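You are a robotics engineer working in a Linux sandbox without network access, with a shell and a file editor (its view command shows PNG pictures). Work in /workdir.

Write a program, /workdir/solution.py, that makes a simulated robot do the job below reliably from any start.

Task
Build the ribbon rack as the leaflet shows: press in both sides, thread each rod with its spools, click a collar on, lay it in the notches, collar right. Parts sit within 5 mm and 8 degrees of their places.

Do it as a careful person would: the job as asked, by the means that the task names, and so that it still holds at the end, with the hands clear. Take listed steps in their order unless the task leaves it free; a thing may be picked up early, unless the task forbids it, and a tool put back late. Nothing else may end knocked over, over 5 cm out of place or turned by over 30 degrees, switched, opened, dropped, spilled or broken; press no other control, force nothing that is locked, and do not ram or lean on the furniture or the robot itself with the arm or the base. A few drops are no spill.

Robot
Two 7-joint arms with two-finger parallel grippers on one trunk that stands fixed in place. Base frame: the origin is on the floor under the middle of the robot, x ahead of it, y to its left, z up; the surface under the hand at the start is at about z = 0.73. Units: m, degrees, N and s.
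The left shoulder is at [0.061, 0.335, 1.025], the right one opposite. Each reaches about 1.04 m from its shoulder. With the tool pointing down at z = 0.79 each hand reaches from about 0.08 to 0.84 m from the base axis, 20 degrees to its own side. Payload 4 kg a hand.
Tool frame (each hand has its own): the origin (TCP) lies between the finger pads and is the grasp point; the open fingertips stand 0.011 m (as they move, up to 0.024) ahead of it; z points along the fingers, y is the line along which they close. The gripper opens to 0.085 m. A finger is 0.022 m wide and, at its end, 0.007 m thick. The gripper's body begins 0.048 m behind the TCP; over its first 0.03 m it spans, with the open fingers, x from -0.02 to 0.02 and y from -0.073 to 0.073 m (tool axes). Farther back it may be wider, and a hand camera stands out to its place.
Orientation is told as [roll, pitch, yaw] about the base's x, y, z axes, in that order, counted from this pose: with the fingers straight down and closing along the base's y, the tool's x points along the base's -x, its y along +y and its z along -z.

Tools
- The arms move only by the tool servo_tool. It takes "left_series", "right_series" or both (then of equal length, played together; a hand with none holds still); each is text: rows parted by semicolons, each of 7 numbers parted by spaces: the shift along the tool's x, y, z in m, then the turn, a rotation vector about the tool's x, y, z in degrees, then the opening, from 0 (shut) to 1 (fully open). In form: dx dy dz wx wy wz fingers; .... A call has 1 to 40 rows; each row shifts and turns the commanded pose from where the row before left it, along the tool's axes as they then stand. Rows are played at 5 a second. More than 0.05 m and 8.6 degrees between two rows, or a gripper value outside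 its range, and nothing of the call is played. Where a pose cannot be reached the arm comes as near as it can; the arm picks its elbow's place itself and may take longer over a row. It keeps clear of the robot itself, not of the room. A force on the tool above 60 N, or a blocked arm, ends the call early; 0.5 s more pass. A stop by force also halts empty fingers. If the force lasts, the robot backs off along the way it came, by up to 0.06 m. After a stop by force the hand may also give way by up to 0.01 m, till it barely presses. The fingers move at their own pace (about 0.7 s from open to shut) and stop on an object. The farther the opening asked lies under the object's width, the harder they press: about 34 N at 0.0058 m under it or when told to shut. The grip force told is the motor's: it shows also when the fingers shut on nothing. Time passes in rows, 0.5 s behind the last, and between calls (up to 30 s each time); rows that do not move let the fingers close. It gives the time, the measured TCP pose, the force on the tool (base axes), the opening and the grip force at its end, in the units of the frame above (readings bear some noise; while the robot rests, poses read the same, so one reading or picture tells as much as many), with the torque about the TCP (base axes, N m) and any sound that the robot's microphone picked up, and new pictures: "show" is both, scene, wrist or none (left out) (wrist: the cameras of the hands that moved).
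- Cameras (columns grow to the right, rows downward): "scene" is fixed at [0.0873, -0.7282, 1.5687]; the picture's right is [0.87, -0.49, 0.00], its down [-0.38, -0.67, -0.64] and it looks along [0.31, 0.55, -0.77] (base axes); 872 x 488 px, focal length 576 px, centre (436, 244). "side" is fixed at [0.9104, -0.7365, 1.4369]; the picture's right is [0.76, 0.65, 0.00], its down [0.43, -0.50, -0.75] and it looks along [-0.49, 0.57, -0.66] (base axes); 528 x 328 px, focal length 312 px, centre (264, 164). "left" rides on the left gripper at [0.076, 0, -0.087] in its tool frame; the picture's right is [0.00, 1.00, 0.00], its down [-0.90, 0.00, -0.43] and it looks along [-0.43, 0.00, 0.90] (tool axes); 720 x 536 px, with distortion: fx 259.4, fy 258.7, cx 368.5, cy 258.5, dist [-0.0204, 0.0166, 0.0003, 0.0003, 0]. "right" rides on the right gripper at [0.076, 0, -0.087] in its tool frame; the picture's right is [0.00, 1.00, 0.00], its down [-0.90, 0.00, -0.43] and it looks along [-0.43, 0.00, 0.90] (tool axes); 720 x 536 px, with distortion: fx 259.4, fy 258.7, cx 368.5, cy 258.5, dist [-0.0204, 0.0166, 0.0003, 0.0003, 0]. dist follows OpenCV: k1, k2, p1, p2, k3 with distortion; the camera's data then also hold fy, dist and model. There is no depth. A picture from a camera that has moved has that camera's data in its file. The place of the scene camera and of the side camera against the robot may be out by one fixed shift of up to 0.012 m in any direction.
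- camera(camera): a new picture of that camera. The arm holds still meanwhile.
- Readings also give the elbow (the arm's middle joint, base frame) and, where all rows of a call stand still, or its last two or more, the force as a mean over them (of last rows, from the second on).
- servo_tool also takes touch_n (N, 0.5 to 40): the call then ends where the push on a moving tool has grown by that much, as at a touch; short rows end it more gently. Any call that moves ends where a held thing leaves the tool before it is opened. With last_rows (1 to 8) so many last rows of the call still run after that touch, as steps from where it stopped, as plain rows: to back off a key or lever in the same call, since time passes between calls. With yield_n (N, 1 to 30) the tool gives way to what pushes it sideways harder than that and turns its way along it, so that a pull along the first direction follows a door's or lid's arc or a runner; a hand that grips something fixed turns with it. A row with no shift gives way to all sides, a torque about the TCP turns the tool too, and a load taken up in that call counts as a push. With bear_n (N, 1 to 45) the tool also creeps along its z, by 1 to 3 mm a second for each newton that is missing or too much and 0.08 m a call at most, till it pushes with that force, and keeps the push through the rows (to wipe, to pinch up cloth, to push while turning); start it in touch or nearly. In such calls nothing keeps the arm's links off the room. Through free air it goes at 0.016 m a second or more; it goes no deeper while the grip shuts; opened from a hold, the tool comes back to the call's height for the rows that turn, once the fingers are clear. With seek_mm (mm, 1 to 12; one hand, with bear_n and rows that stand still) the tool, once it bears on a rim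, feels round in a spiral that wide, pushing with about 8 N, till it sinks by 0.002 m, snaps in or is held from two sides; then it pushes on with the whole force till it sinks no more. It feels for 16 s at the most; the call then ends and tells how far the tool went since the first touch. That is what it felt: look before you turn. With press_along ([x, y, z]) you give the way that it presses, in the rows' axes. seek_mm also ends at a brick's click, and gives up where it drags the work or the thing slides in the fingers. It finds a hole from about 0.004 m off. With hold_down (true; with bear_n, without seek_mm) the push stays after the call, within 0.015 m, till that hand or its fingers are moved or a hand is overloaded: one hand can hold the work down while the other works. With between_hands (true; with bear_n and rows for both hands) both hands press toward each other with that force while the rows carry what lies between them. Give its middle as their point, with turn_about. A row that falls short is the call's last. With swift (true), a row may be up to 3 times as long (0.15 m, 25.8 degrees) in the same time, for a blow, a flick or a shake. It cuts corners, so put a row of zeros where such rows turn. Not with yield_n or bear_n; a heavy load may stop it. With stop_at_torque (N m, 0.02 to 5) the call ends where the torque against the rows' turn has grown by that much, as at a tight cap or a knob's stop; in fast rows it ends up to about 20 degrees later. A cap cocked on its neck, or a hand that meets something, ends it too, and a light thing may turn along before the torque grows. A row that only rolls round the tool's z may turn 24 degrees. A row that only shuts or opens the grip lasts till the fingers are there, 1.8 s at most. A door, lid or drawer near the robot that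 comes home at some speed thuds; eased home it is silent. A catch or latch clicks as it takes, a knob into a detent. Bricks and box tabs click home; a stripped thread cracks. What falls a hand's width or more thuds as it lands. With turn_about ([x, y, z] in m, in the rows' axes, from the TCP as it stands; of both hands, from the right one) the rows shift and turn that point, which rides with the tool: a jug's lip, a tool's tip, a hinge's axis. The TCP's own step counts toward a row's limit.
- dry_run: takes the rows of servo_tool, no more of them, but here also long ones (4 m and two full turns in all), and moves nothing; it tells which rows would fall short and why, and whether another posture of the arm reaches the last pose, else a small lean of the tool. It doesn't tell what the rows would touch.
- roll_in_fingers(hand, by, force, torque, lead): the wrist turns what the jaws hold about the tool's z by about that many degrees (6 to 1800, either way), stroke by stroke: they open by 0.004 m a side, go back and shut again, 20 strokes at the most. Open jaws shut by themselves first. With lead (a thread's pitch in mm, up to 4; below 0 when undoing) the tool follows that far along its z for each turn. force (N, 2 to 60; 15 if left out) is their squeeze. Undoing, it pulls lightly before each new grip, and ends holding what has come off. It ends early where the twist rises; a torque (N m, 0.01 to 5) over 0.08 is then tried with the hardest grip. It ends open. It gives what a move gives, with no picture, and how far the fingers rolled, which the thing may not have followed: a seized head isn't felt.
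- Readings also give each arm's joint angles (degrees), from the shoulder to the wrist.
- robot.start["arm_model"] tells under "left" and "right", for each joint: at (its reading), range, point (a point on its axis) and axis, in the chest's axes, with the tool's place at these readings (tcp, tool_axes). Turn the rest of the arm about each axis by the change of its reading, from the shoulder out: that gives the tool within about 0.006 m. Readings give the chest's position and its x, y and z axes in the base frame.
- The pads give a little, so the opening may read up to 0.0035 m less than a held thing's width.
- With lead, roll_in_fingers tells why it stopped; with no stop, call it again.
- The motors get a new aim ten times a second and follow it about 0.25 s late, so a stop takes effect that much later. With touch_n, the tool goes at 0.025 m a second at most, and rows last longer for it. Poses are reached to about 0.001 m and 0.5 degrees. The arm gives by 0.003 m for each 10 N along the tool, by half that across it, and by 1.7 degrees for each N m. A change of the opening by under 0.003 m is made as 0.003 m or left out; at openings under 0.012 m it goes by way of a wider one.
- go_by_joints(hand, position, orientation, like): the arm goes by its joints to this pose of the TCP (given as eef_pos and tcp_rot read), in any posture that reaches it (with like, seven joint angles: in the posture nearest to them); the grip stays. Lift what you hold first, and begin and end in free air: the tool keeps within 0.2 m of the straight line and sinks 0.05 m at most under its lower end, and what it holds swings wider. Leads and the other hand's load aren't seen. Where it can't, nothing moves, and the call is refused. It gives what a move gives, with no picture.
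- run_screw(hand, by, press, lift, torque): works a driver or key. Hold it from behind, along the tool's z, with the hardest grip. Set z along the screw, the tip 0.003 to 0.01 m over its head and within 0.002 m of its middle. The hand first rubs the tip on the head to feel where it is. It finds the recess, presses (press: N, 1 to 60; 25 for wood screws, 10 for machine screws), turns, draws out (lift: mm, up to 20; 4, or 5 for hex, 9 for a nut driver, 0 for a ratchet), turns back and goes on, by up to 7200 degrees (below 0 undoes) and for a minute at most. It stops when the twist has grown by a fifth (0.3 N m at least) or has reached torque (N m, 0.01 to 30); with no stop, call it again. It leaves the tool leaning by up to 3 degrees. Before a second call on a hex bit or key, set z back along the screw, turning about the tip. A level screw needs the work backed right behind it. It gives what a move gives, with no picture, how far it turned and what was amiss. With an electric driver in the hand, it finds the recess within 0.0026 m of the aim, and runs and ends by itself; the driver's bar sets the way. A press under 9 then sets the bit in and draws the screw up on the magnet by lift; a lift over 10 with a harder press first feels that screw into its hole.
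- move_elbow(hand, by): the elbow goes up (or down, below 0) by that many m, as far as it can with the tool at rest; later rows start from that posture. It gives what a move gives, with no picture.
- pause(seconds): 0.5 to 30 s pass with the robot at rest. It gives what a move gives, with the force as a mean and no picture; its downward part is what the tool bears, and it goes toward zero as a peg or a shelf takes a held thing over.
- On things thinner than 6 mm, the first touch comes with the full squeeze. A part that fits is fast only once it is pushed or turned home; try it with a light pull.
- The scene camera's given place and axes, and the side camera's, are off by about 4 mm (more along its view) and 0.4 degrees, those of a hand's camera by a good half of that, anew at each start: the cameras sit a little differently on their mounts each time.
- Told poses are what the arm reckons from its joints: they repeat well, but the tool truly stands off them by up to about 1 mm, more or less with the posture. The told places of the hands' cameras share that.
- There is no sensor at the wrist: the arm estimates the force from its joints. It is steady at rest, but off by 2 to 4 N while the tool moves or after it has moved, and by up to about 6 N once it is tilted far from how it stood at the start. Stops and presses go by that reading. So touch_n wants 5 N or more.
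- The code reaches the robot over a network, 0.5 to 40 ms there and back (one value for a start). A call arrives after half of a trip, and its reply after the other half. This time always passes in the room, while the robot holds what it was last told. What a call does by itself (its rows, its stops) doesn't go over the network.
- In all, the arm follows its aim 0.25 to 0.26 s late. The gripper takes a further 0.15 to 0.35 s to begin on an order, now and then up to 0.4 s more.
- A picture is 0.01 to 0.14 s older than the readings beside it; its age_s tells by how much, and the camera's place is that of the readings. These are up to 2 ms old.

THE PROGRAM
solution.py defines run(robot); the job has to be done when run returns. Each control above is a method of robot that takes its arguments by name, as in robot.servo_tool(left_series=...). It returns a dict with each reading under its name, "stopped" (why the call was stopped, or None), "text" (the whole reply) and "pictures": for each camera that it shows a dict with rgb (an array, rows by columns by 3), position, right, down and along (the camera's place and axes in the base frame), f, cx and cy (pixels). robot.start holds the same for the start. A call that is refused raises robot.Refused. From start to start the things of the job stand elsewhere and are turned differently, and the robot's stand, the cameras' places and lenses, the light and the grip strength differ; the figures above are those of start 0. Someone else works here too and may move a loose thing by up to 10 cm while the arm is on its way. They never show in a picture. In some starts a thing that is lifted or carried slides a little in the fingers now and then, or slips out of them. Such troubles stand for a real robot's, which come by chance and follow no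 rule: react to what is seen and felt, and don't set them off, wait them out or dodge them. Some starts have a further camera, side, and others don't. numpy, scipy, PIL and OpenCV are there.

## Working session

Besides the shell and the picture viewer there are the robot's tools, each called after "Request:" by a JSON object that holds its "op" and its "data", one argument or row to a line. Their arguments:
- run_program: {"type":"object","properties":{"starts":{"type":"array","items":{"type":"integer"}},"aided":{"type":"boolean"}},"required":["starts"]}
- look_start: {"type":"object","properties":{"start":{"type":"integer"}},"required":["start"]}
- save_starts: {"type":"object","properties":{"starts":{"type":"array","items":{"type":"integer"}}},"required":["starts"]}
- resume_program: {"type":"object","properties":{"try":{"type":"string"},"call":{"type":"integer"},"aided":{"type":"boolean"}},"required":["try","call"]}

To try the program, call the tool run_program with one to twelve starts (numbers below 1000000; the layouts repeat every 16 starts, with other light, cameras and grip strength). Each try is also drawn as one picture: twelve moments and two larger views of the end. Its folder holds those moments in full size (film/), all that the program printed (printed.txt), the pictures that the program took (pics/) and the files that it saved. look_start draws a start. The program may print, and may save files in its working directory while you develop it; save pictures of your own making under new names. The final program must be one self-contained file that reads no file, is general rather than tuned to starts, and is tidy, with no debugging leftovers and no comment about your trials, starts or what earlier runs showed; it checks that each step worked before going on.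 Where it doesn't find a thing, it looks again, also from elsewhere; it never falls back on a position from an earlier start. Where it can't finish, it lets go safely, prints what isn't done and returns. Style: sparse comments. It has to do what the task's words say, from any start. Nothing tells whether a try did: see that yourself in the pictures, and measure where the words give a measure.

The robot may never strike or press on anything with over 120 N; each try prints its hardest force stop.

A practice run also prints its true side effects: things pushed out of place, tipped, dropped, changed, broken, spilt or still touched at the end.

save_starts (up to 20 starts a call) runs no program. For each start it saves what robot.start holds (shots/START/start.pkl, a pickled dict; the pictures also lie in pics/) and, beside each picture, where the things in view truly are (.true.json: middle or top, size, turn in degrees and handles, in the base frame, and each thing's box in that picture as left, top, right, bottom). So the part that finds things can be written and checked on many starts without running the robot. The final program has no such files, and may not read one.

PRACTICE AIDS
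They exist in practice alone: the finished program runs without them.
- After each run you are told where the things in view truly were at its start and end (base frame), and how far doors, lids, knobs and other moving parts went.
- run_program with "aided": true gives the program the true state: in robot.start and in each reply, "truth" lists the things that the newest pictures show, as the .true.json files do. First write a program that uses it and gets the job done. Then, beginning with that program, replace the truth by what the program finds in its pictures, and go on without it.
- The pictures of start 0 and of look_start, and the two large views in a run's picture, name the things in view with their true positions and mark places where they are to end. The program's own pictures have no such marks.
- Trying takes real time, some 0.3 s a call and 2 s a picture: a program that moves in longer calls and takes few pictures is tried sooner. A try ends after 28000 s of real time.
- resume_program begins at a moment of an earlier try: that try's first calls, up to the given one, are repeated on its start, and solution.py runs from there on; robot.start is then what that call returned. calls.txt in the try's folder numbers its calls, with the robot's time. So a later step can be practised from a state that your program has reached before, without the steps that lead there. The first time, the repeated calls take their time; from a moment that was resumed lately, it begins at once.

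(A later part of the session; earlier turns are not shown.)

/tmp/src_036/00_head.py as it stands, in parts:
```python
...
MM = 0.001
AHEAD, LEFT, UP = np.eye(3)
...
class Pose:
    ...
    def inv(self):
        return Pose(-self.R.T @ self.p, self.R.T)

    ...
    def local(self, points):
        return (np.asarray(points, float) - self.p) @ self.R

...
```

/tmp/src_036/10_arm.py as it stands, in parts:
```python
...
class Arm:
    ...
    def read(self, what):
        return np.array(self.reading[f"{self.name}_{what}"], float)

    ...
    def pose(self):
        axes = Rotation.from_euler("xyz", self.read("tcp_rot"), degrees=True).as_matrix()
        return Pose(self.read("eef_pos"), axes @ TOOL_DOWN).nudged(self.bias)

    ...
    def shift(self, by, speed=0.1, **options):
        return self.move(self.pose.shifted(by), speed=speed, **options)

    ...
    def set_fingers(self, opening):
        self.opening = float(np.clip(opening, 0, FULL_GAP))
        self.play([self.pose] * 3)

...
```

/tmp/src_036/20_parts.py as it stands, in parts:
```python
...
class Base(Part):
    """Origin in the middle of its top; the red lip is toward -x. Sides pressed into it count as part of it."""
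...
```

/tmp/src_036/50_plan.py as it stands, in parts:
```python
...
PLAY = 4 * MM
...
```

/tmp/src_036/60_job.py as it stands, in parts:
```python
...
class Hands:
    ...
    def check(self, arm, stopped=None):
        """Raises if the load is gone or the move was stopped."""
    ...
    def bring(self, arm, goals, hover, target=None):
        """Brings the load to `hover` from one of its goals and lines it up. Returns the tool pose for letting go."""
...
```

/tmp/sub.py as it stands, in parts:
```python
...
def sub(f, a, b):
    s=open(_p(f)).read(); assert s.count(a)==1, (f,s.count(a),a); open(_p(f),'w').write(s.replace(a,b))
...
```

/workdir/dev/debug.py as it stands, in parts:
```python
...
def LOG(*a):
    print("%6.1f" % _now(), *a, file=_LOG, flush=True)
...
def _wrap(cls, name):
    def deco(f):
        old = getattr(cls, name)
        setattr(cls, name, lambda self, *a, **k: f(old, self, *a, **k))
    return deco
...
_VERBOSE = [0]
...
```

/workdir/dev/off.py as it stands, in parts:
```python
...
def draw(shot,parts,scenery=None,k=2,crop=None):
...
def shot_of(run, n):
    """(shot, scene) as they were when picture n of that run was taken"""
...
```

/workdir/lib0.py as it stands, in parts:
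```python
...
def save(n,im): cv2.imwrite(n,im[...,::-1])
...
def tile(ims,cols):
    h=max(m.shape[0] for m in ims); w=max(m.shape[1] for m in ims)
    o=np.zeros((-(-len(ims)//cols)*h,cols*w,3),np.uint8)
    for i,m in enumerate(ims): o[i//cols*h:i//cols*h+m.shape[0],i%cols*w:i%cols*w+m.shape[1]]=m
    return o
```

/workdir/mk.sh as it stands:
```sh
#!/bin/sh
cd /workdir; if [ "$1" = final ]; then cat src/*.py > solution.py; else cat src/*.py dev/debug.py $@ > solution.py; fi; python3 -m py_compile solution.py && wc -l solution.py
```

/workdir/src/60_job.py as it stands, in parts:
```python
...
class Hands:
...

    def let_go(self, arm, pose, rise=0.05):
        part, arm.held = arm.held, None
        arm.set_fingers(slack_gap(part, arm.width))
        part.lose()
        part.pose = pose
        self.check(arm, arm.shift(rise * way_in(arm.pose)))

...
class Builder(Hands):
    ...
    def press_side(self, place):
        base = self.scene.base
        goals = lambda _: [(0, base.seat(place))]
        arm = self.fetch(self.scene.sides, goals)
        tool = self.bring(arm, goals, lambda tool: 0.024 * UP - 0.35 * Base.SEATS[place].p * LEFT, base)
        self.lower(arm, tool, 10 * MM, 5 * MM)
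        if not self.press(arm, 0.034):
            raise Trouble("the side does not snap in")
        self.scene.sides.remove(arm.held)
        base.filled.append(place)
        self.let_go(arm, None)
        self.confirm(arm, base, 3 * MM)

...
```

```bash
cd /workdir && awk '$1>=225 && $1<=253' runs/036_start102/log.txt | cut -c1-330; awk '$1>=378 && $1<=660' runs/036_start102/log.txt | cut -c1-230 | grep -v "  shot"; cat dev/off.py | head -70
```

```text
 225.8   shot 27 left bias [ 1.  -1.  -0.2] j [ 19.  67. -42.  73. -29.  26.  95.]
 225.8   fit rod 60/93 moved [ 1.1 -0.6  0.7] tilt 0.0
 225.8 PRESS_SIDE left
 225.8   TAKE side [   4.6 -124.1   48.2] 1.94 right az179 tilt7 cam+0.1 in part [21.2  0.  75.9] open 18
 234.9   shot 28 right bias [-0.5  0.2 -0.3] j [  3.  53. -26.  60. -26.  64.  29.]
 234.9   fit side 70/110 moved [-0.3  0.6 -0.3] tilt 0.0
 246.2 TROUBLE press_side the right arm fell short
 246.2 PRESS_SIDE left
 247.5   shot 29 right bias [-0.3  0.3 -0.7] j [ 22.  63. -23.  40. -26.  72.  37.]
 247.5   fit base 97/102 moved [-0.9  0.9 -0.4] tilt 0.1
 247.5   measure az181 tilt8 cam+0.2 hold [-1.8 -0.5 26.7] [-0.  -1.1 -0. ] gap 10.5 supports 38/63 40/62 26/47 36/56 30/57 26/58 97/102
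 249.6   shot 30 right bias [-0.2 -0.1 -0.7] j [ 21.  62. -23.  42. -26.  72.  38.]
 249.6   fit base 97/104 moved [ 0.  -0.4 -0.1] tilt 0.1
 249.6   measure az178 tilt8 cam+0.2 hold [ 0.1  0.5 -0.1] [ 0.  -0.3  0.2] gap 9.9 supports 41/62 46/72 31/68 26/68 27/70 28/77 97/104
 252.1      right [ 19.5  61.3 115.6] F [ 4.3 -1.2 10.6] gap 10.9 
 378.6      right [ 20.8  62.1 128.6] F [1.4 1.1 0.3] gap 10.9 
 378.6 TROUBLE press_side the side does not go in
 378.6 PUT_AWAY <<run_path>.Arm object at 0x7fde5604c190>
 382.0   fit rails 53/26 moved [0.  0.4 0.1] tilt 0.0
 382.0   measure az180 tilt9 cam+0.2 hold [ 1.  -1.   0.1] [ 0.  -0.3  0. ] gap 10.9 supports 26/65 24/74 17/74 22/77 22/77 17/80 53/26
 384.3      right [  20.6 -123.5  115.9] F [2.  0.  0.9] gap 10.9 
 386.4      right [  21.  -124.2  104.9] F [1.5 1.4 2.2] gap 10.9 
 387.7      right [  20.2 -124.4  102.1] F [1.3 0.  1.9] gap 10.9 
 387.7   lower None
 390.9   fit side 17/118 moved [0. 0. 0.] tilt 0.0
 390.9 LOOK_AGAIN
 427.5   review 0/0 0/0 0/0 0/0 0/0 0/0 0/0 0/0 83/1166 59/693 11/748 69/699 76/621 75/778 86/382 83/421 76/437 85/668 74/367 76/318 91/536 82/300 79/492 73/369 86/580 79/259 63/311 70/238 69/238 lost side
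 427.5   search side (array([   5.2, -110.7,   17.9]), array([0. , 1. , 0.1]))
 427.5 STAND 1
 477.2 TROUBLE stand the side had to be pushed free
 477.2 LOOK_AGAIN
 515.1   review 0/0 0/0 0/0 0/0 0/0 0/0 0/0 0/0 89/1167 62/755 20/751 64/609 74/712 73/714 87/378 85/472 86/418 89/610 74/300 77/439 91/587 76/322 82/533 72/360 87/590 81/321 75/395 75/290 69/244 lost side
 515.1   search side (array([ -75.2, -111.8,   16. ]), array([-0. ,  1. ,  0.1]))
 515.1 STAND 1
 515.1   TAKE side [ -75.2 -111.8   16. ] 2.81 right az94 tilt38 cam+0.6 in part [ 61.5 -14.1 104.1] open 77
 540.5   fit side 64/124 moved [-1.1  1.2 -0. ] tilt 83.5
 553.4   fit rails 0/0 moved [0. 0. 0.] tilt 0.0
 553.4   measure az270 tilt44 cam-0.7 hold [0.3 0.1 0.6] [-0.1 -1.  -0.2] gap 60.9 supports 22/122 24/129 33/58 30/58 30/57 16/64 0/0
 555.7      right [  66.8 -137.4  118.7] F [0.3 1.6 0.3] gap 60.9 
 557.8      right [  65.7 -137.3  107.9] F [-0.4  1.3  0.9] gap 60.9 
 559.1      right [  65.9 -137.1  104.6] F [-1.1  1.3  0.9] gap 60.9 
 559.1   lower None
 562.3   fit side 80/123 moved [-0.2 -0.7 -1. ] tilt 0.0
 562.3 PRESS_SIDE left
 562.3   TAKE side [   4.7 -174.    48.2] 3.09 right az179 tilt7 cam+0.1 in part [21.2 -0.  75.9] open 18
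 566.4   fit side 75/101 moved [-0.2  0.6 -0.3] tilt 0.0
 579.1   fit base 98/101 moved [-1.   0.7 -0.2] tilt 0.1
 579.1   measure az178 tilt7 cam+0.1 hold [-0.5 -0.   0.5] [-0.   0.1  0.1] gap 9.9 supports 37/60 33/59 32/47 36/56 34/59 28/63 98/101
 581.6      right [23.9 63.4 98.6] F [ 0.7  0.1 -1.1] gap 9.9 
 583.7      right [24.7 62.9 87.8] F [0.1 0.4 0.7] gap 9.9 
 585.0      right [24.7 63.1 83.7] F [0.7 0.4 1. ] gap 9.9 
 585.0   lower None
 586.1      right [24.9 63.2 83.6] F [0.4 0.2 3.7] gap 9.9 
 587.2      right [25.  63.4 83.5] F [-0.7 -0.4  7.3] gap 9.9 
 588.3      right [25.4 63.5 83.5] F [-1.  -1.   9.4] gap 9.9 
 589.4      right [25.3 63.4 83.4] F [-2.6 -1.5 12.2] gap 9.9 
 590.5      right [25.2 63.5 83.4] F [-4.2 -2.4 15.6] gap 9.9 
 591.6      right [25.2 63.4 83.3] F [-4.4 -1.9 17.4] gap 9.9 
 592.7      right [25.2 63.6 83.3] F [-6.6 -3.1 21.1] gap 9.9 
 593.8      right [25.2 63.6 83.3] F [-7.8 -3.6 23.4] gap 9.9 
 594.9      right [25.2 63.8 83.2] F [-9.8 -4.5 27. ] gap 9.9 
 596.0      right [25.5 63.9 82.5] F [-10.1  -5.1  28.1] gap 9.9 
 597.1      right [25.6 63.9 80.6] F [-9.3 -5.  28.5] gap 9.9 
 598.2      right [26.7 64.  78.2] F [-8.9 -5.  29.5] gap 9.9 
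 599.3      right [27.2 63.8 76.5] F [-8.2 -5.6 29.6] gap 9.9 
 600.4      right [27.6 63.6 74.1] F [-6.9 -4.7 29.9] gap 9.9 
 601.5      right [28.4 63.7 72. ] F [-6.  -4.4 30.2] gap 9.9 
 602.6      right [28.4 63.4 68.8] F [-5.8 -5.3 30. ] gap 9.9  heard: snap
 603.9      right [28.4 63.4 68.8] F [ 1.3 -0.9 13.9] gap 9.9 
 605.1      right [28.3 63.4 68.8] F [3.8 0.3 8.2] gap 9.9 
 606.2      right [27.  63.3 68.7] F [3.2 0.1 4.4] gap 9.9 
 606.2   press True
 609.8   fit base 82/167 moved [-0.7  0.  -0.2] tilt 0.1
 609.8 PRESS_SIDE right
 609.8   TAKE side [   4.4 -123.5   47.6] 0.03 right az62 tilt0 cam-0.0 in part [22. -0. 76.] open 26
 613.5   fit side 77/127 moved [-0.2  0.4 -0.1] tilt 0.0
 623.8   fit base 80/160 moved [ 0.1  0.1 -0.8] tilt 0.1
 623.8   measure az123 tilt0 cam+0.0 hold [-0.6  0.   0.3] [-0.2 -0.   0.2] gap 9.9 supports 39/59 29/55 31/28 33/45 33/47 26/47 80/160
 626.2      right [ 24.9 -59.3  97.6] F [0.3 2.3 0.8] gap 9.9 
 628.4      right [ 25.2 -59.3  85.9] F [0.3 2.3 1. ] gap 9.9 
 629.6      right [ 25.3 -59.2  83.7] F [0.2 1.2 1.9] gap 9.9 
 629.6   lower None
 630.8      right [ 25.4 -59.1  83.6] F [-0.7  0.8  6. ] gap 9.9 
 631.9      right [ 25.5 -59.1  83.5] F [-1.9  0.4  8.7] gap 9.9 
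 633.0      right [ 25.9 -59.   82.9] F [-1.5  0.1 11.1] gap 9.9 
 634.0      right [ 25.9 -58.9  82.8] F [-2.2 -0.3 13.6] gap 9.9 
 635.2      right [ 25.8 -58.9  82.8] F [-3.8 -1.  17.4] gap 9.9 
 636.3      right [ 25.8 -58.9  82.8] F [-4.8 -1.4 19.9] gap 9.9 
 637.4      right [ 25.8 -58.8  82.7] F [-6.6 -2.  23.8] gap 9.9 
 638.5      right [ 25.8 -58.7  82.7] F [-7.9 -2.5 26.5] gap 9.9 
 639.6      right [ 26.1 -58.7  82.4] F [-10.3  -3.5  29.7] gap 9.9 
 640.7      right [ 26.5 -58.8  80.5] F [-9.6 -2.9 29.9] gap 9.9 
 641.8      right [ 27.4 -58.8  78.3] F [-7.4 -2.3 29.3] gap 9.9 
 642.9      right [ 27.9 -58.9  76.4] F [-7.3 -2.3 30.7] gap 9.9 
 644.0      right [ 28.3 -58.9  74.9] F [-7.1 -2.5 30.7] gap 9.9 
 645.1      right [ 28.8 -58.9  69.4] F [-5.  -2.5 28.8] gap 9.9  heard: snap
 646.4      right [ 28.8 -58.9  69.4] F [ 1.1  0.2 13.1] gap 9.9 
 647.5      right [ 28.8 -58.9  69.4] F [3.9 1.4 6.4] gap 9.9 
 648.6      right [ 27.6 -59.2  69.3] F [3.8 1.4 5.3] gap 9.9 
 648.6   press True
 651.8   fit base 77/272 moved [-0.9  0.2 -0.1] tilt 0.1
 651.8 THREAD rod
 651.8   TAKE green spool [  44.4 -430.     9.5] 0.16 right az219 tilt37 cam+0.6 in part [-3.8 -3.2 13.3] open 66
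 657.0   fit green spool 95/105 moved [-0.6  1.5 -0. ] tilt 0.0
import sys,glob,time,pickle; sys.path.insert(0,'/workdir')
from lib0 import tile,save
for _f in sorted(glob.glob('/workdir/src/*.py')): exec(compile(open(_f).read(),_f,'exec'))
np.set_printoptions(precision=2,suppress=True,linewidth=170)
SURV=sorted(glob.glob('/workdir/runs/00[89]_start*/survey.pkl'),key=lambda f:int(f.split('start')[1].split('/')[0])%16)
def survey(i):
    D=pickle.load(open(SURV[i],'rb'))
    class R: start=dict(D['start'],pictures={})
    from lib0 import load
    n=int(SURV[i].split('start')[1].split('/')[0]); R.start['pictures']=load(n)['pictures']
    A={h:Arm(R,h) for h in('left','right')}; S=[]
    for s in D['shots']:
        A[s['hand']].reading=s['read']; S.append(Shot(s['pic'],A[s['hand']]))
    b=np.array([t for t in D['truth'] if 'side' in t['name']][0]['centre'])+[-.004,.125,0]; b[2]=.757
    return A,S,D['truth'],b
def draw(shot,parts,scenery=None,k=2,crop=None):
    im=cv2.resize(np.clip(shot.image,0,255).astype(np.uint8),None,fx=k,fy=k,interpolation=cv2.INTER_CUBIC)
    for p in parts:
        P,uv,n=shot.trace(p,[s for q in (scenery or parts) if q is not p for s in q.solids])
        for u in uv: cv2.circle(im,tuple(np.round((u+.5)*k-.5).astype(int)),0 if k<2 else 1,(0,255,255),-1)
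    if crop is not None:
        c,r=crop; u=((shot.project(np.array(c))+.5)*k).astype(int); im=cv2.copyMakeBorder(im,2000,2000,2000,2000,0); u=np.clip(u,-1000,2500)+2000
        im=im[u[1]-r:u[1]+r,u[0]-r:u[0]+r]
    return im
def _rebuild(x, memo):
    if isinstance(x, list): return [_rebuild(v, memo) for v in x]
    if isinstance(x, dict) and "__class__" in x:
        if id(x) not in memo:
            memo[id(x)] = o = object.__new__(globals()[x["__class__"]])
            o.__dict__.update({k: _rebuild(v, memo) for k, v in x.items() if k != "__class__"})
        return memo[id(x)]
    if isinstance(x, dict): return {k: _rebuild(v, memo) for k, v in x.items()}
    return x
_ARMS = {}
def shot_of(run, n):
    """(shot, scene) as they were when picture n of that run was taken"""
    run = sorted(glob.glob('/workdir/runs/%s' % run))[-1]
    if run not in _ARMS:
        st = pickle.load(open(run + '/start.pkl', 'rb'))
        class R: start = st
        _ARMS[run] = {h: Arm(R, h) for h in ('left', 'right')}
    s = pickle.load(open(run + '/s%03d.pkl' % n, 'rb')); a = _ARMS[run][s['hand']]; a.reading = s['read']
    W, a.held, a.hold, a.mount, a.width = _rebuild(pickle.loads(s['state']), {})
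    W.__dict__.setdefault("rails", [Rails(W.kit @ Pose(mm(3.75, y, 9))) for y in (-125, -175)] if W.kit else [])
    shot = Shot(s['pic'], a); a.bias = np.zeros(6); a.bias = a.pose.twist_to(shot.tool)
    return shot, W
def show(run, ns, name='v/x.png', k=2, r=None, cols=2, raw=False, gain=1.0):
    ims = []
    for n in ns:
        s, W = shot_of(run, n); s.image = s.image * gain
        if s.arm.held: s.arm.held.pose = s.tool @ s.arm.hold
        crop = (s.tool.advanced(0.02).p, r) if r else None
        if raw: ims.append(draw(s, [], k=k, crop=crop))
        ims.append(draw(s, W.parts, k=k, crop=crop))
    save('/workdir/' + name, tile(ims, cols))
```

```bash
cd /workdir && grep -n "" runs/036_start102/calls.txt | awk -F'[ :]+' '{print}' | sed -n '95,135p' | cut -c1-220
```

```text
95:95 178.8 s camera
96:96 188.7 s dry_run
97:97 193.0 s servo_tool
98:98 193.0 s dry_run
99:99 197.9 s servo_tool
100:100 197.9 s camera
101:101 199.9 s servo_tool
102:102 202.2 s servo_tool
103:103 204.1 s servo_tool
104:104 206.2 s servo_tool
105:105 206.3 s dry_run
106:106 211.2 s servo_tool
107:107 211.2 s camera
108:108 213.9 s servo_tool
109:109 215.8 s servo_tool
110:110 217.3 s servo_tool
111:111 218.8 s servo_tool
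112:112 220.9 s servo_tool
113:113 222.6 s servo_tool
114:114 224.1 s servo_tool
115:115 225.8 s servo_tool
116:116 225.8 s camera
117:117 226.1 s dry_run
118:118 231.0 s servo_tool
119:119 231.0 s dry_run
120:120 234.9 s servo_tool
121:121 234.9 s camera
122:122 236.9 s servo_tool
123:123 239.4 s servo_tool
124:124 240.9 s servo_tool
125:125 243.0 s servo_tool
126:126 243.1 s dry_run
127:127 246.2 s servo_tool
128:128 247.5 s servo_tool
129:129 247.5 s camera
130:130 249.6 s servo_tool
131:131 249.6 s camera
132:132 252.1 s servo_tool
133:133 253.6 s servo_tool
134:134 254.9 s servo_tool
135:135 256.2 s servo_tool
```

```bash
cd /workdir && export OMP_NUM_THREADS=1 OPENBLAS_NUM_THREADS=1 && cat > /tmp/a.py <<'E'
exec(open('/workdir/dev/off.py').read())
ims=[]
for n in (28,29,30,31,32):
    s,W=shot_of('036_start102',n)
    if s.arm.held: s.arm.held.pose=s.tool@s.arm.hold
    ims.append(draw(s,[],k=1))
    print(n, W.kit.local(s.tool.p)*1e3, s.arm.gap)
s,W=shot_of('036_start102',30); s.arm.held.pose=s.tool@s.arm.hold
ims.append(draw(s,W.parts,k=1))
save('/workdir/v/x.png',tile(ims,2))
E
python3 /tmp/a.py; sed -n '125,129p' runs/036_start102/calls.txt; ls runs/036_start102/film
```

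```text
28 [  24.07 -123.73  134.99] 0.0503
29 [ 25.96  44.23 118.6 ] 0.0105
30 [ 23.44  37.74 117.99] 0.0099
31 [  22.94 -123.45  128.77] 0.0109
32 [  21.05 -123.56  151.68] 0.0184
125 243.0 s servo_tool
126 243.1 s dry_run
127 246.2 s servo_tool
128 247.5 s servo_tool
129 247.5 s camera
00_0s.png
01_42s.png
02_117s.png
03_166s.png
04_235s.png
05_324s.png
06_458s.png
07_634s.png
08_873s.png
09_1023s.png
10_1198s.png
11_1332s.png
```

View /workdir/v/x.png

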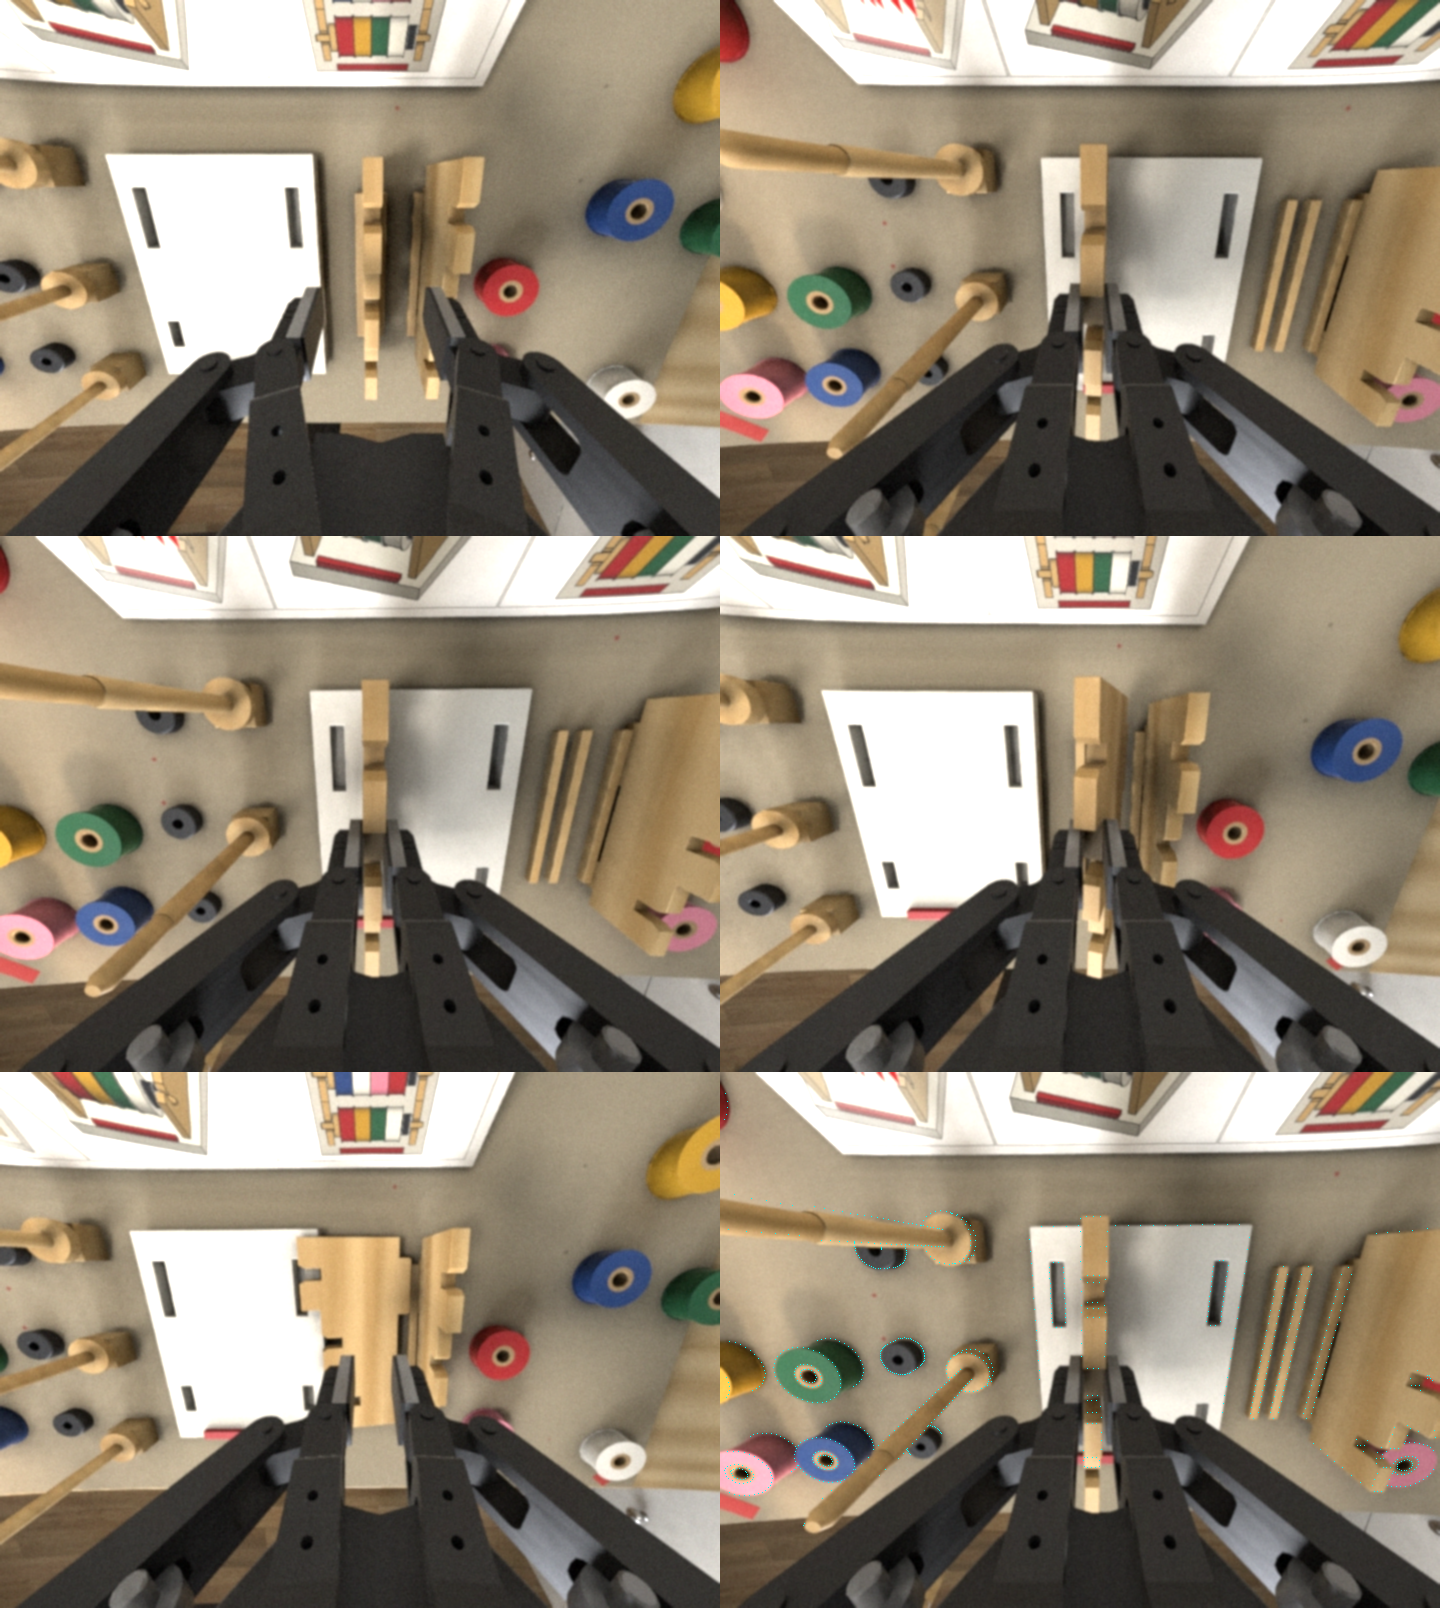

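```bash
cd /workdir && cat /tmp/sub.py; cat dev/resume.py; cat dev/sum.sh
```

```text
import glob as _g
def _p(f): return _g.glob('/workdir/src/%02d*.py'%int(f))[0]
def sub(f, a, b):
    s=open(_p(f)).read(); assert s.count(a)==1, (f,s.count(a),a); open(_p(f),'w').write(s.replace(a,b))
def between(f,a,b):
    s=open(_p(f)).read(); i=s.index(a); return s[i:s.index(b,i)] if b else s[i:]
"""usage: resume.py RUN N  -> builds solution.py that goes on from picture N of that run"""
import sys, pickle, base64, subprocess, os
run, n = sys.argv[1], int(sys.argv[2]); d = '/workdir/runs/' + run
shots = [pickle.load(open(d + '/s%03d.pkl' % i, 'rb')) for i in range(n + 1)]
last = {s['hand']: s['state'] for s in shots}
st = pickle.load(open(d + '/start.pkl', 'rb'))
blob = base64.b64encode(pickle.dumps((last, shots[-1]['hand'], st))).decode()
cams = [l for l in open(d + '/calls.txt') if 'camera' in l]
open('/workdir/dev/_res.py', 'w').write('''
import base64
def _rebuild(x, memo):
    if isinstance(x, list): return [_rebuild(v, memo) for v in x]
    if isinstance(x, dict) and "__class__" in x:
        if id(x) not in memo:
            memo[id(x)] = o = object.__new__(globals()[x["__class__"]])
            o.__dict__.update({k: _rebuild(v, memo) for k, v in x.items() if k != "__class__"})
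        return memo[id(x)]
    if isinstance(x, dict): return {k: _rebuild(v, memo) for k, v in x.items()}
    return x
_init0 = Builder.__init__
def _init(self, robot):
    last, hand, st = pickle.loads(base64.b64decode("%s"))
    now = robot.start; robot.start = st; _init0(self, robot); robot.start = now
    r = robot.pause(seconds=0.5)
    for h, a in self.arms.items():
        W, held, hold, a.mount, width = _rebuild(pickle.loads(last[h]), {}); a.reading = r; a.opening = min(a.gap, FULL_GAP)
        if h == hand:
            self.scene, self.active = W, a
            if not hasattr(W, 'rails'): W.rails = [Rails(W.kit @ Pose(mm(3.75, y, 9))) for y in (-125, -175)]
            if held: a.held, a.hold, a.width, a.opening = held, hold, width, (width - 8 * MM if isinstance(held, Spool) else 0)
Builder.__init__ = _init
''' % blob)
subprocess.run(['/workdir/mk.sh', 'dev/_res.py'] + sys.argv[3:]); print('call', cams[n - len(shots) + (len(shots))].split()[0])
#!/bin/sh
# short view of a run's log
grep -v "   shot \|    fit \|   fit \|  measure\|^ *[0-9.]*      \|lower None\|press True" /workdir/runs/$1/log.txt | cut -c1-${2:-190}
```

```bash
cd /workdir && export OMP_NUM_THREADS=1 OPENBLAS_NUM_THREADS=1 && cat > /tmp/e.py <<'E'
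exec(open('/tmp/sub.py').read())
sub(60, '''    def let_go(self, arm, pose, rise=0.05):''', '''    def choke_up(self, arm, by):
        """Rests the load on what is under it and takes it that much lower down."""
        arm.shift(-0.025 * UP, speed=0.012, touch_n=6)
        resting = arm.pose @ arm.hold
        arm.set_fingers(arm.width + PLAY)
        arm.shift(-by * UP, speed=0.025, touch_n=8)
        arm.set_fingers(0)
        arm.hold = arm.pose.inv @ resting
        self.check(arm, arm.shift(0.015 * UP))

    def let_go(self, arm, pose, rise=0.05):''')
sub(60, '''        tool = self.bring(arm, goals, lambda tool: 0.024 * UP - 0.35 * Base.SEATS[place].p * LEFT, base)
''', '''        hover = lambda _: 0.024 * UP - 0.35 * Base.SEATS[place].p * LEFT
        tool = self.bring(arm, goals, hover, base)
        slid = arm.hold.inv.p[2] - 76 * MM
        if slid > 15 * MM:
            self.choke_up(arm, slid)
            tool = self.bring(arm, goals, hover, base)
''')
E
python3 /tmp/e.py && cat > dev/stop_sides.py <<'E'

@_wrap(Builder, "thread")
def _(old, self, rod):
    self.checked = True
@_wrap(Hands, "choke_up")
def _(old, self, arm, by):
    LOG("CHOKE", by); _VERBOSE[0] = 1
    try: return old(self, arm, by)
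    finally: _VERBOSE[0] = 0
E
python3 dev/resume.py 036_start102 29 dev/stop_sides.py
```

```text
2358 solution.py
call 129
```

Request:
{"op": "resume_program", "data": {
  "try": "036_start102",
  "call": 129
}}

```text
start 102: the program ran to its end; ended at 339 s after 73 calls; force stops 0; side effects: none; picture: runs/037_start102/film.png
truly, at the start (base frame, m): spool rod middle [0.652, 0.13, 0.751], turned -92.0 degrees; red ribbon spool middle [0.664, -0.3, 0.75], turned -90.0 degrees; gold ribbon spool middle [0.664, 0.305, 0.75], turned -90.0 degrees; green ribbon spool middle [0.718, -0.48, 0.75], turned -159.0 degrees; white ribbon spool middle [0.759, 0.22, 0.75], turned -90.0 degrees; spool rod middle [0.669, 0.085, 0.815], turned -90.0 degrees; blue ribbon spool middle [0.579, 0.231, 0.75], turned -66.0 degrees; white ribbon spool middle [0.542, -0.441, 0.75], turned -162.0 degrees; pink ribbon spool middle [0.569, 0.305, 0.75], turned -90.0 degrees; red ribbon spool middle [0.863, 0.249, 0.75], turned -106.0 degrees; spool rod middle [0.777, -0.003, 0.763], turned 0.0 degrees; green ribbon spool middle [0.664, 0.22, 0.75], turned -90.0 degrees; pink ribbon spool middle [0.569, -0.3, 0.75], turned -90.0 degrees; gold ribbon spool middle [0.826, -0.434, 0.75], turned -65.0 degrees; blue ribbon spool middle [0.735, -0.392, 0.75], turned -86.0 degrees; stepped rack side middle [0.679, -0.175, 0.787], turned -90.0 degrees
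truly, at the end (base frame, m): spool rod middle [0.569, 0.086, 0.815], turned -138.0 degrees; red ribbon spool middle [0.664, -0.3, 0.75], turned -90.0 degrees; gold ribbon spool middle [0.664, 0.305, 0.75], turned -90.0 degrees; green ribbon spool middle [0.718, -0.48, 0.75], turned -159.0 degrees; white ribbon spool middle [0.756, 0.313, 0.75], turned -109.0 degrees; spool rod middle [0.669, 0.085, 0.815], turned -90.0 degrees; blue ribbon spool middle [0.579, 0.231, 0.75], turned -66.0 degrees; white ribbon spool middle [0.542, -0.441, 0.75], turned -162.0 degrees; pink ribbon spool middle [0.569, 0.305, 0.75], turned -90.0 degrees; red ribbon spool middle [0.863, 0.249, 0.75], turned -106.0 degrees; spool rod middle [0.77, 0.086, 0.815], turned 17.0 degrees; green ribbon spool middle [0.664, 0.22, 0.75], turned -90.0 degrees; pink ribbon spool middle [0.569, -0.3, 0.75], turned -90.0 degrees; gold ribbon spool middle [0.826, -0.434, 0.75], turned -65.0 degrees; blue ribbon spool middle [0.735, -0.392, 0.75], turned -86.0 degrees; stepped rack side middle [0.677, 0.012, 0.795], turned -90.0 degrees
OK []
```

```bash
cd /workdir && cut -c1-200 runs/037_start102/log.txt | grep -v "  shot" | head -60
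```

```text
 248.5 PRESS_SIDE left
 249.8   fit base 97/100 moved [-0.8  0.9 -0.5] tilt 0.1
 249.8   measure az179 tilt8 cam+0.2 hold [-1.7 -0.2 17.7] [-0.1 -0.9  0. ] gap 9.9 supports 31/64 44/59 25/43 33/53 28/58 31/58 97/100
 251.9   fit base 97/101 moved [-2.  -0.1 -0.1] tilt 0.1
 251.9   measure az178 tilt8 cam+0.1 hold [ 0.2  0.1 -0.3] [-0.   0.3  0.1] gap 9.9 supports 40/62 41/64 32/63 33/63 31/64 33/67 97/101
 251.9 CHOKE 0.016733581410580053
 253.9      right [ 23.   40.4 109.5] F [ 0.  -0.1  3. ] gap 9.9 stopped in row 4 (right hand): the force on the tool changed by as much as was asked; the commanded pose now lies on the row's line, as
 255.4      right [ 23.5  40.1 109.6] F [ 0.2 -0.2  2.2] gap 14.3 
 257.4      right [23.6 40.1 92.4] F [ 1.2 -0.3  2.2] gap 14.3 
 258.9      right [23.6 40.  92.5] F [ 1.1 -0.3  3.3] gap 9.9 
 260.2      right [ 23.3  39.5 107.8] F [1.6 0.3 0.5] gap 9.9 
 261.3   fit base 98/101 moved [-0.2  0.2  0. ] tilt 0.1
 261.3   measure az179 tilt8 cam+0.1 hold [0.7 0.1 0.1] [-0.  -0.4  0.1] gap 9.9 supports 33/58 29/56 23/47 35/57 30/59 28/65 98/101
 263.7      right [20.  63.9 96.9] F [2.6 0.2 0.1] gap 9.9 
 265.8      right [19.8 63.4 87.4] F [2.3 0.  0.4] gap 9.9 
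 267.1      right [19.4 63.3 82.5] F [1.2 1.5 0.9] gap 9.9 
 267.1   lower None
 268.2      right [19.6 63.3 82.4] F [0.8 0.7 4. ] gap 9.9 
 269.4      right [20.1 63.4 82.3] F [-0.3  0.1  7.5] gap 9.9 
 270.5      right [20.7 63.4 82. ] F [1.5 1.  8.9] gap 9.9 
 271.6      right [21.  63.5 81.7] F [ 0.   0.1 11.6] gap 9.9 
 272.7      right [20.9 63.7 81.6] F [-2.2 -0.9 15.4] gap 9.9 
 273.8      right [20.9 63.8 81.6] F [-3.4 -1.5 17.8] gap 9.9 
 274.9      right [20.8 63.9 81.5] F [-5.  -2.3 21.5] gap 9.9 
 276.0      right [20.8 63.9 81.5] F [-6.1 -2.7 23.9] gap 9.9 
 277.1      right [20.8 64.1 81.4] F [-7.8 -3.6 27.4] gap 9.9 
 278.2      right [20.8 64.  81.3] F [-8.7 -3.3 29.3] gap 9.9 
 279.3      right [22.3 64.6 75.4] F [-7.2 -1.5 24.2] gap 9.9 
 280.4      right [22.3 64.6 75.4] F [-9.2 -2.3 28.1] gap 9.9 
 281.5      right [22.5 64.2 74.4] F [-9.7 -2.7 29.6] gap 9.9 
 282.6      right [23.  64.4 73.8] F [-7.2 -1.9 30.4] gap 9.9 
 283.7      right [23.1 63.8 69.4] F [-6.  -2.9 29.1] gap 9.9  heard: snap
 285.0      right [23.2 63.8 69.4] F [-0.4  0.  13.6] gap 9.9 
 286.1      right [23.3 63.8 69.5] F [2.6 1.5 7.6] gap 9.9 
 287.2      right [22.7 63.5 69.5] F [2.8 1.3 4.4] gap 9.9 
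 287.2   press True
 290.8   fit base 83/166 moved [ 0.6  0.3 -0.1] tilt 0.1
 290.8 PRESS_SIDE right
 290.8   TAKE side [   4.7 -173.9   48.3] 0.04 right az138 tilt0 cam+0.0 in part [22. -0. 76.] open 26
 294.8   fit side 76/129 moved [-0.6  0.7 -0.4] tilt 0.0
 305.6   fit base 80/161 moved [ 0.3  0.1 -0.7] tilt 0.1
 305.6   measure az148 tilt0 cam+0.0 hold [-0.7  0.1  1.1] [-0.2  0.   0.1] gap 9.9 supports 39/59 27/55 19/28 23/45 33/47 29/47 80/161
 308.1      right [ 25.9 -59.1  99.3] F [ 1.2 -0.3  0.6] gap 9.9 
 310.2      right [ 25.6 -59.2  88.7] F [ 1.9 -0.4 -0.1] gap 9.9 
 311.5      right [ 25.3 -59.3  84.4] F [ 2.2 -1.1  1.7] gap 9.9 
 311.5   lower None
 312.6      right [ 25.5 -59.2  84.3] F [ 1.9 -1.3  5.4] gap 9.9 
 313.7      right [ 26.1 -59.   84.5] F [ 1.2 -1.7  7.9] gap 9.9 
 314.8      right [ 26.2 -59.   84.3] F [ 1.6 -2.1 10. ] gap 9.9 
 315.9      right [ 26.1 -58.9  84.3] F [-0.5 -2.7 14.2] gap 9.9 
 317.1      right [ 26.1 -59.   84.3] F [-0.7 -2.2 16.4] gap 9.9 
 318.1      right [ 26.1 -58.8  84.2] F [-3.6 -3.8 20.6] gap 9.9 
 319.2      right [ 26.  -58.8  84.2] F [-4.  -3.3 22.9] gap 9.9 
 320.4      right [ 26.  -58.8  84.1] F [-6.1 -4.1 26.9] gap 9.9 
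 321.4      right [ 26.  -58.8  84. ] F [-7.5 -4.6 29.3] gap 9.9 
 322.6      right [ 26.8 -58.9  81.3] F [-7.1 -5.  30.3] gap 9.9 
 323.6      right [ 27.  -58.9  80. ] F [-6.1 -4.7 31. ] gap 9.9 
 324.8      right [ 27.6 -58.8  77.8] F [-6.  -4.  30.5] gap 9.9 
 325.9      right [ 27.8 -59.   73.9] F [-5.1 -3.5 29.3] gap 9.9  heard: snap
 327.2      right [ 27.8 -59.1  73.9] F [ 1.1 -0.7 13.1] gap 9.9 
```

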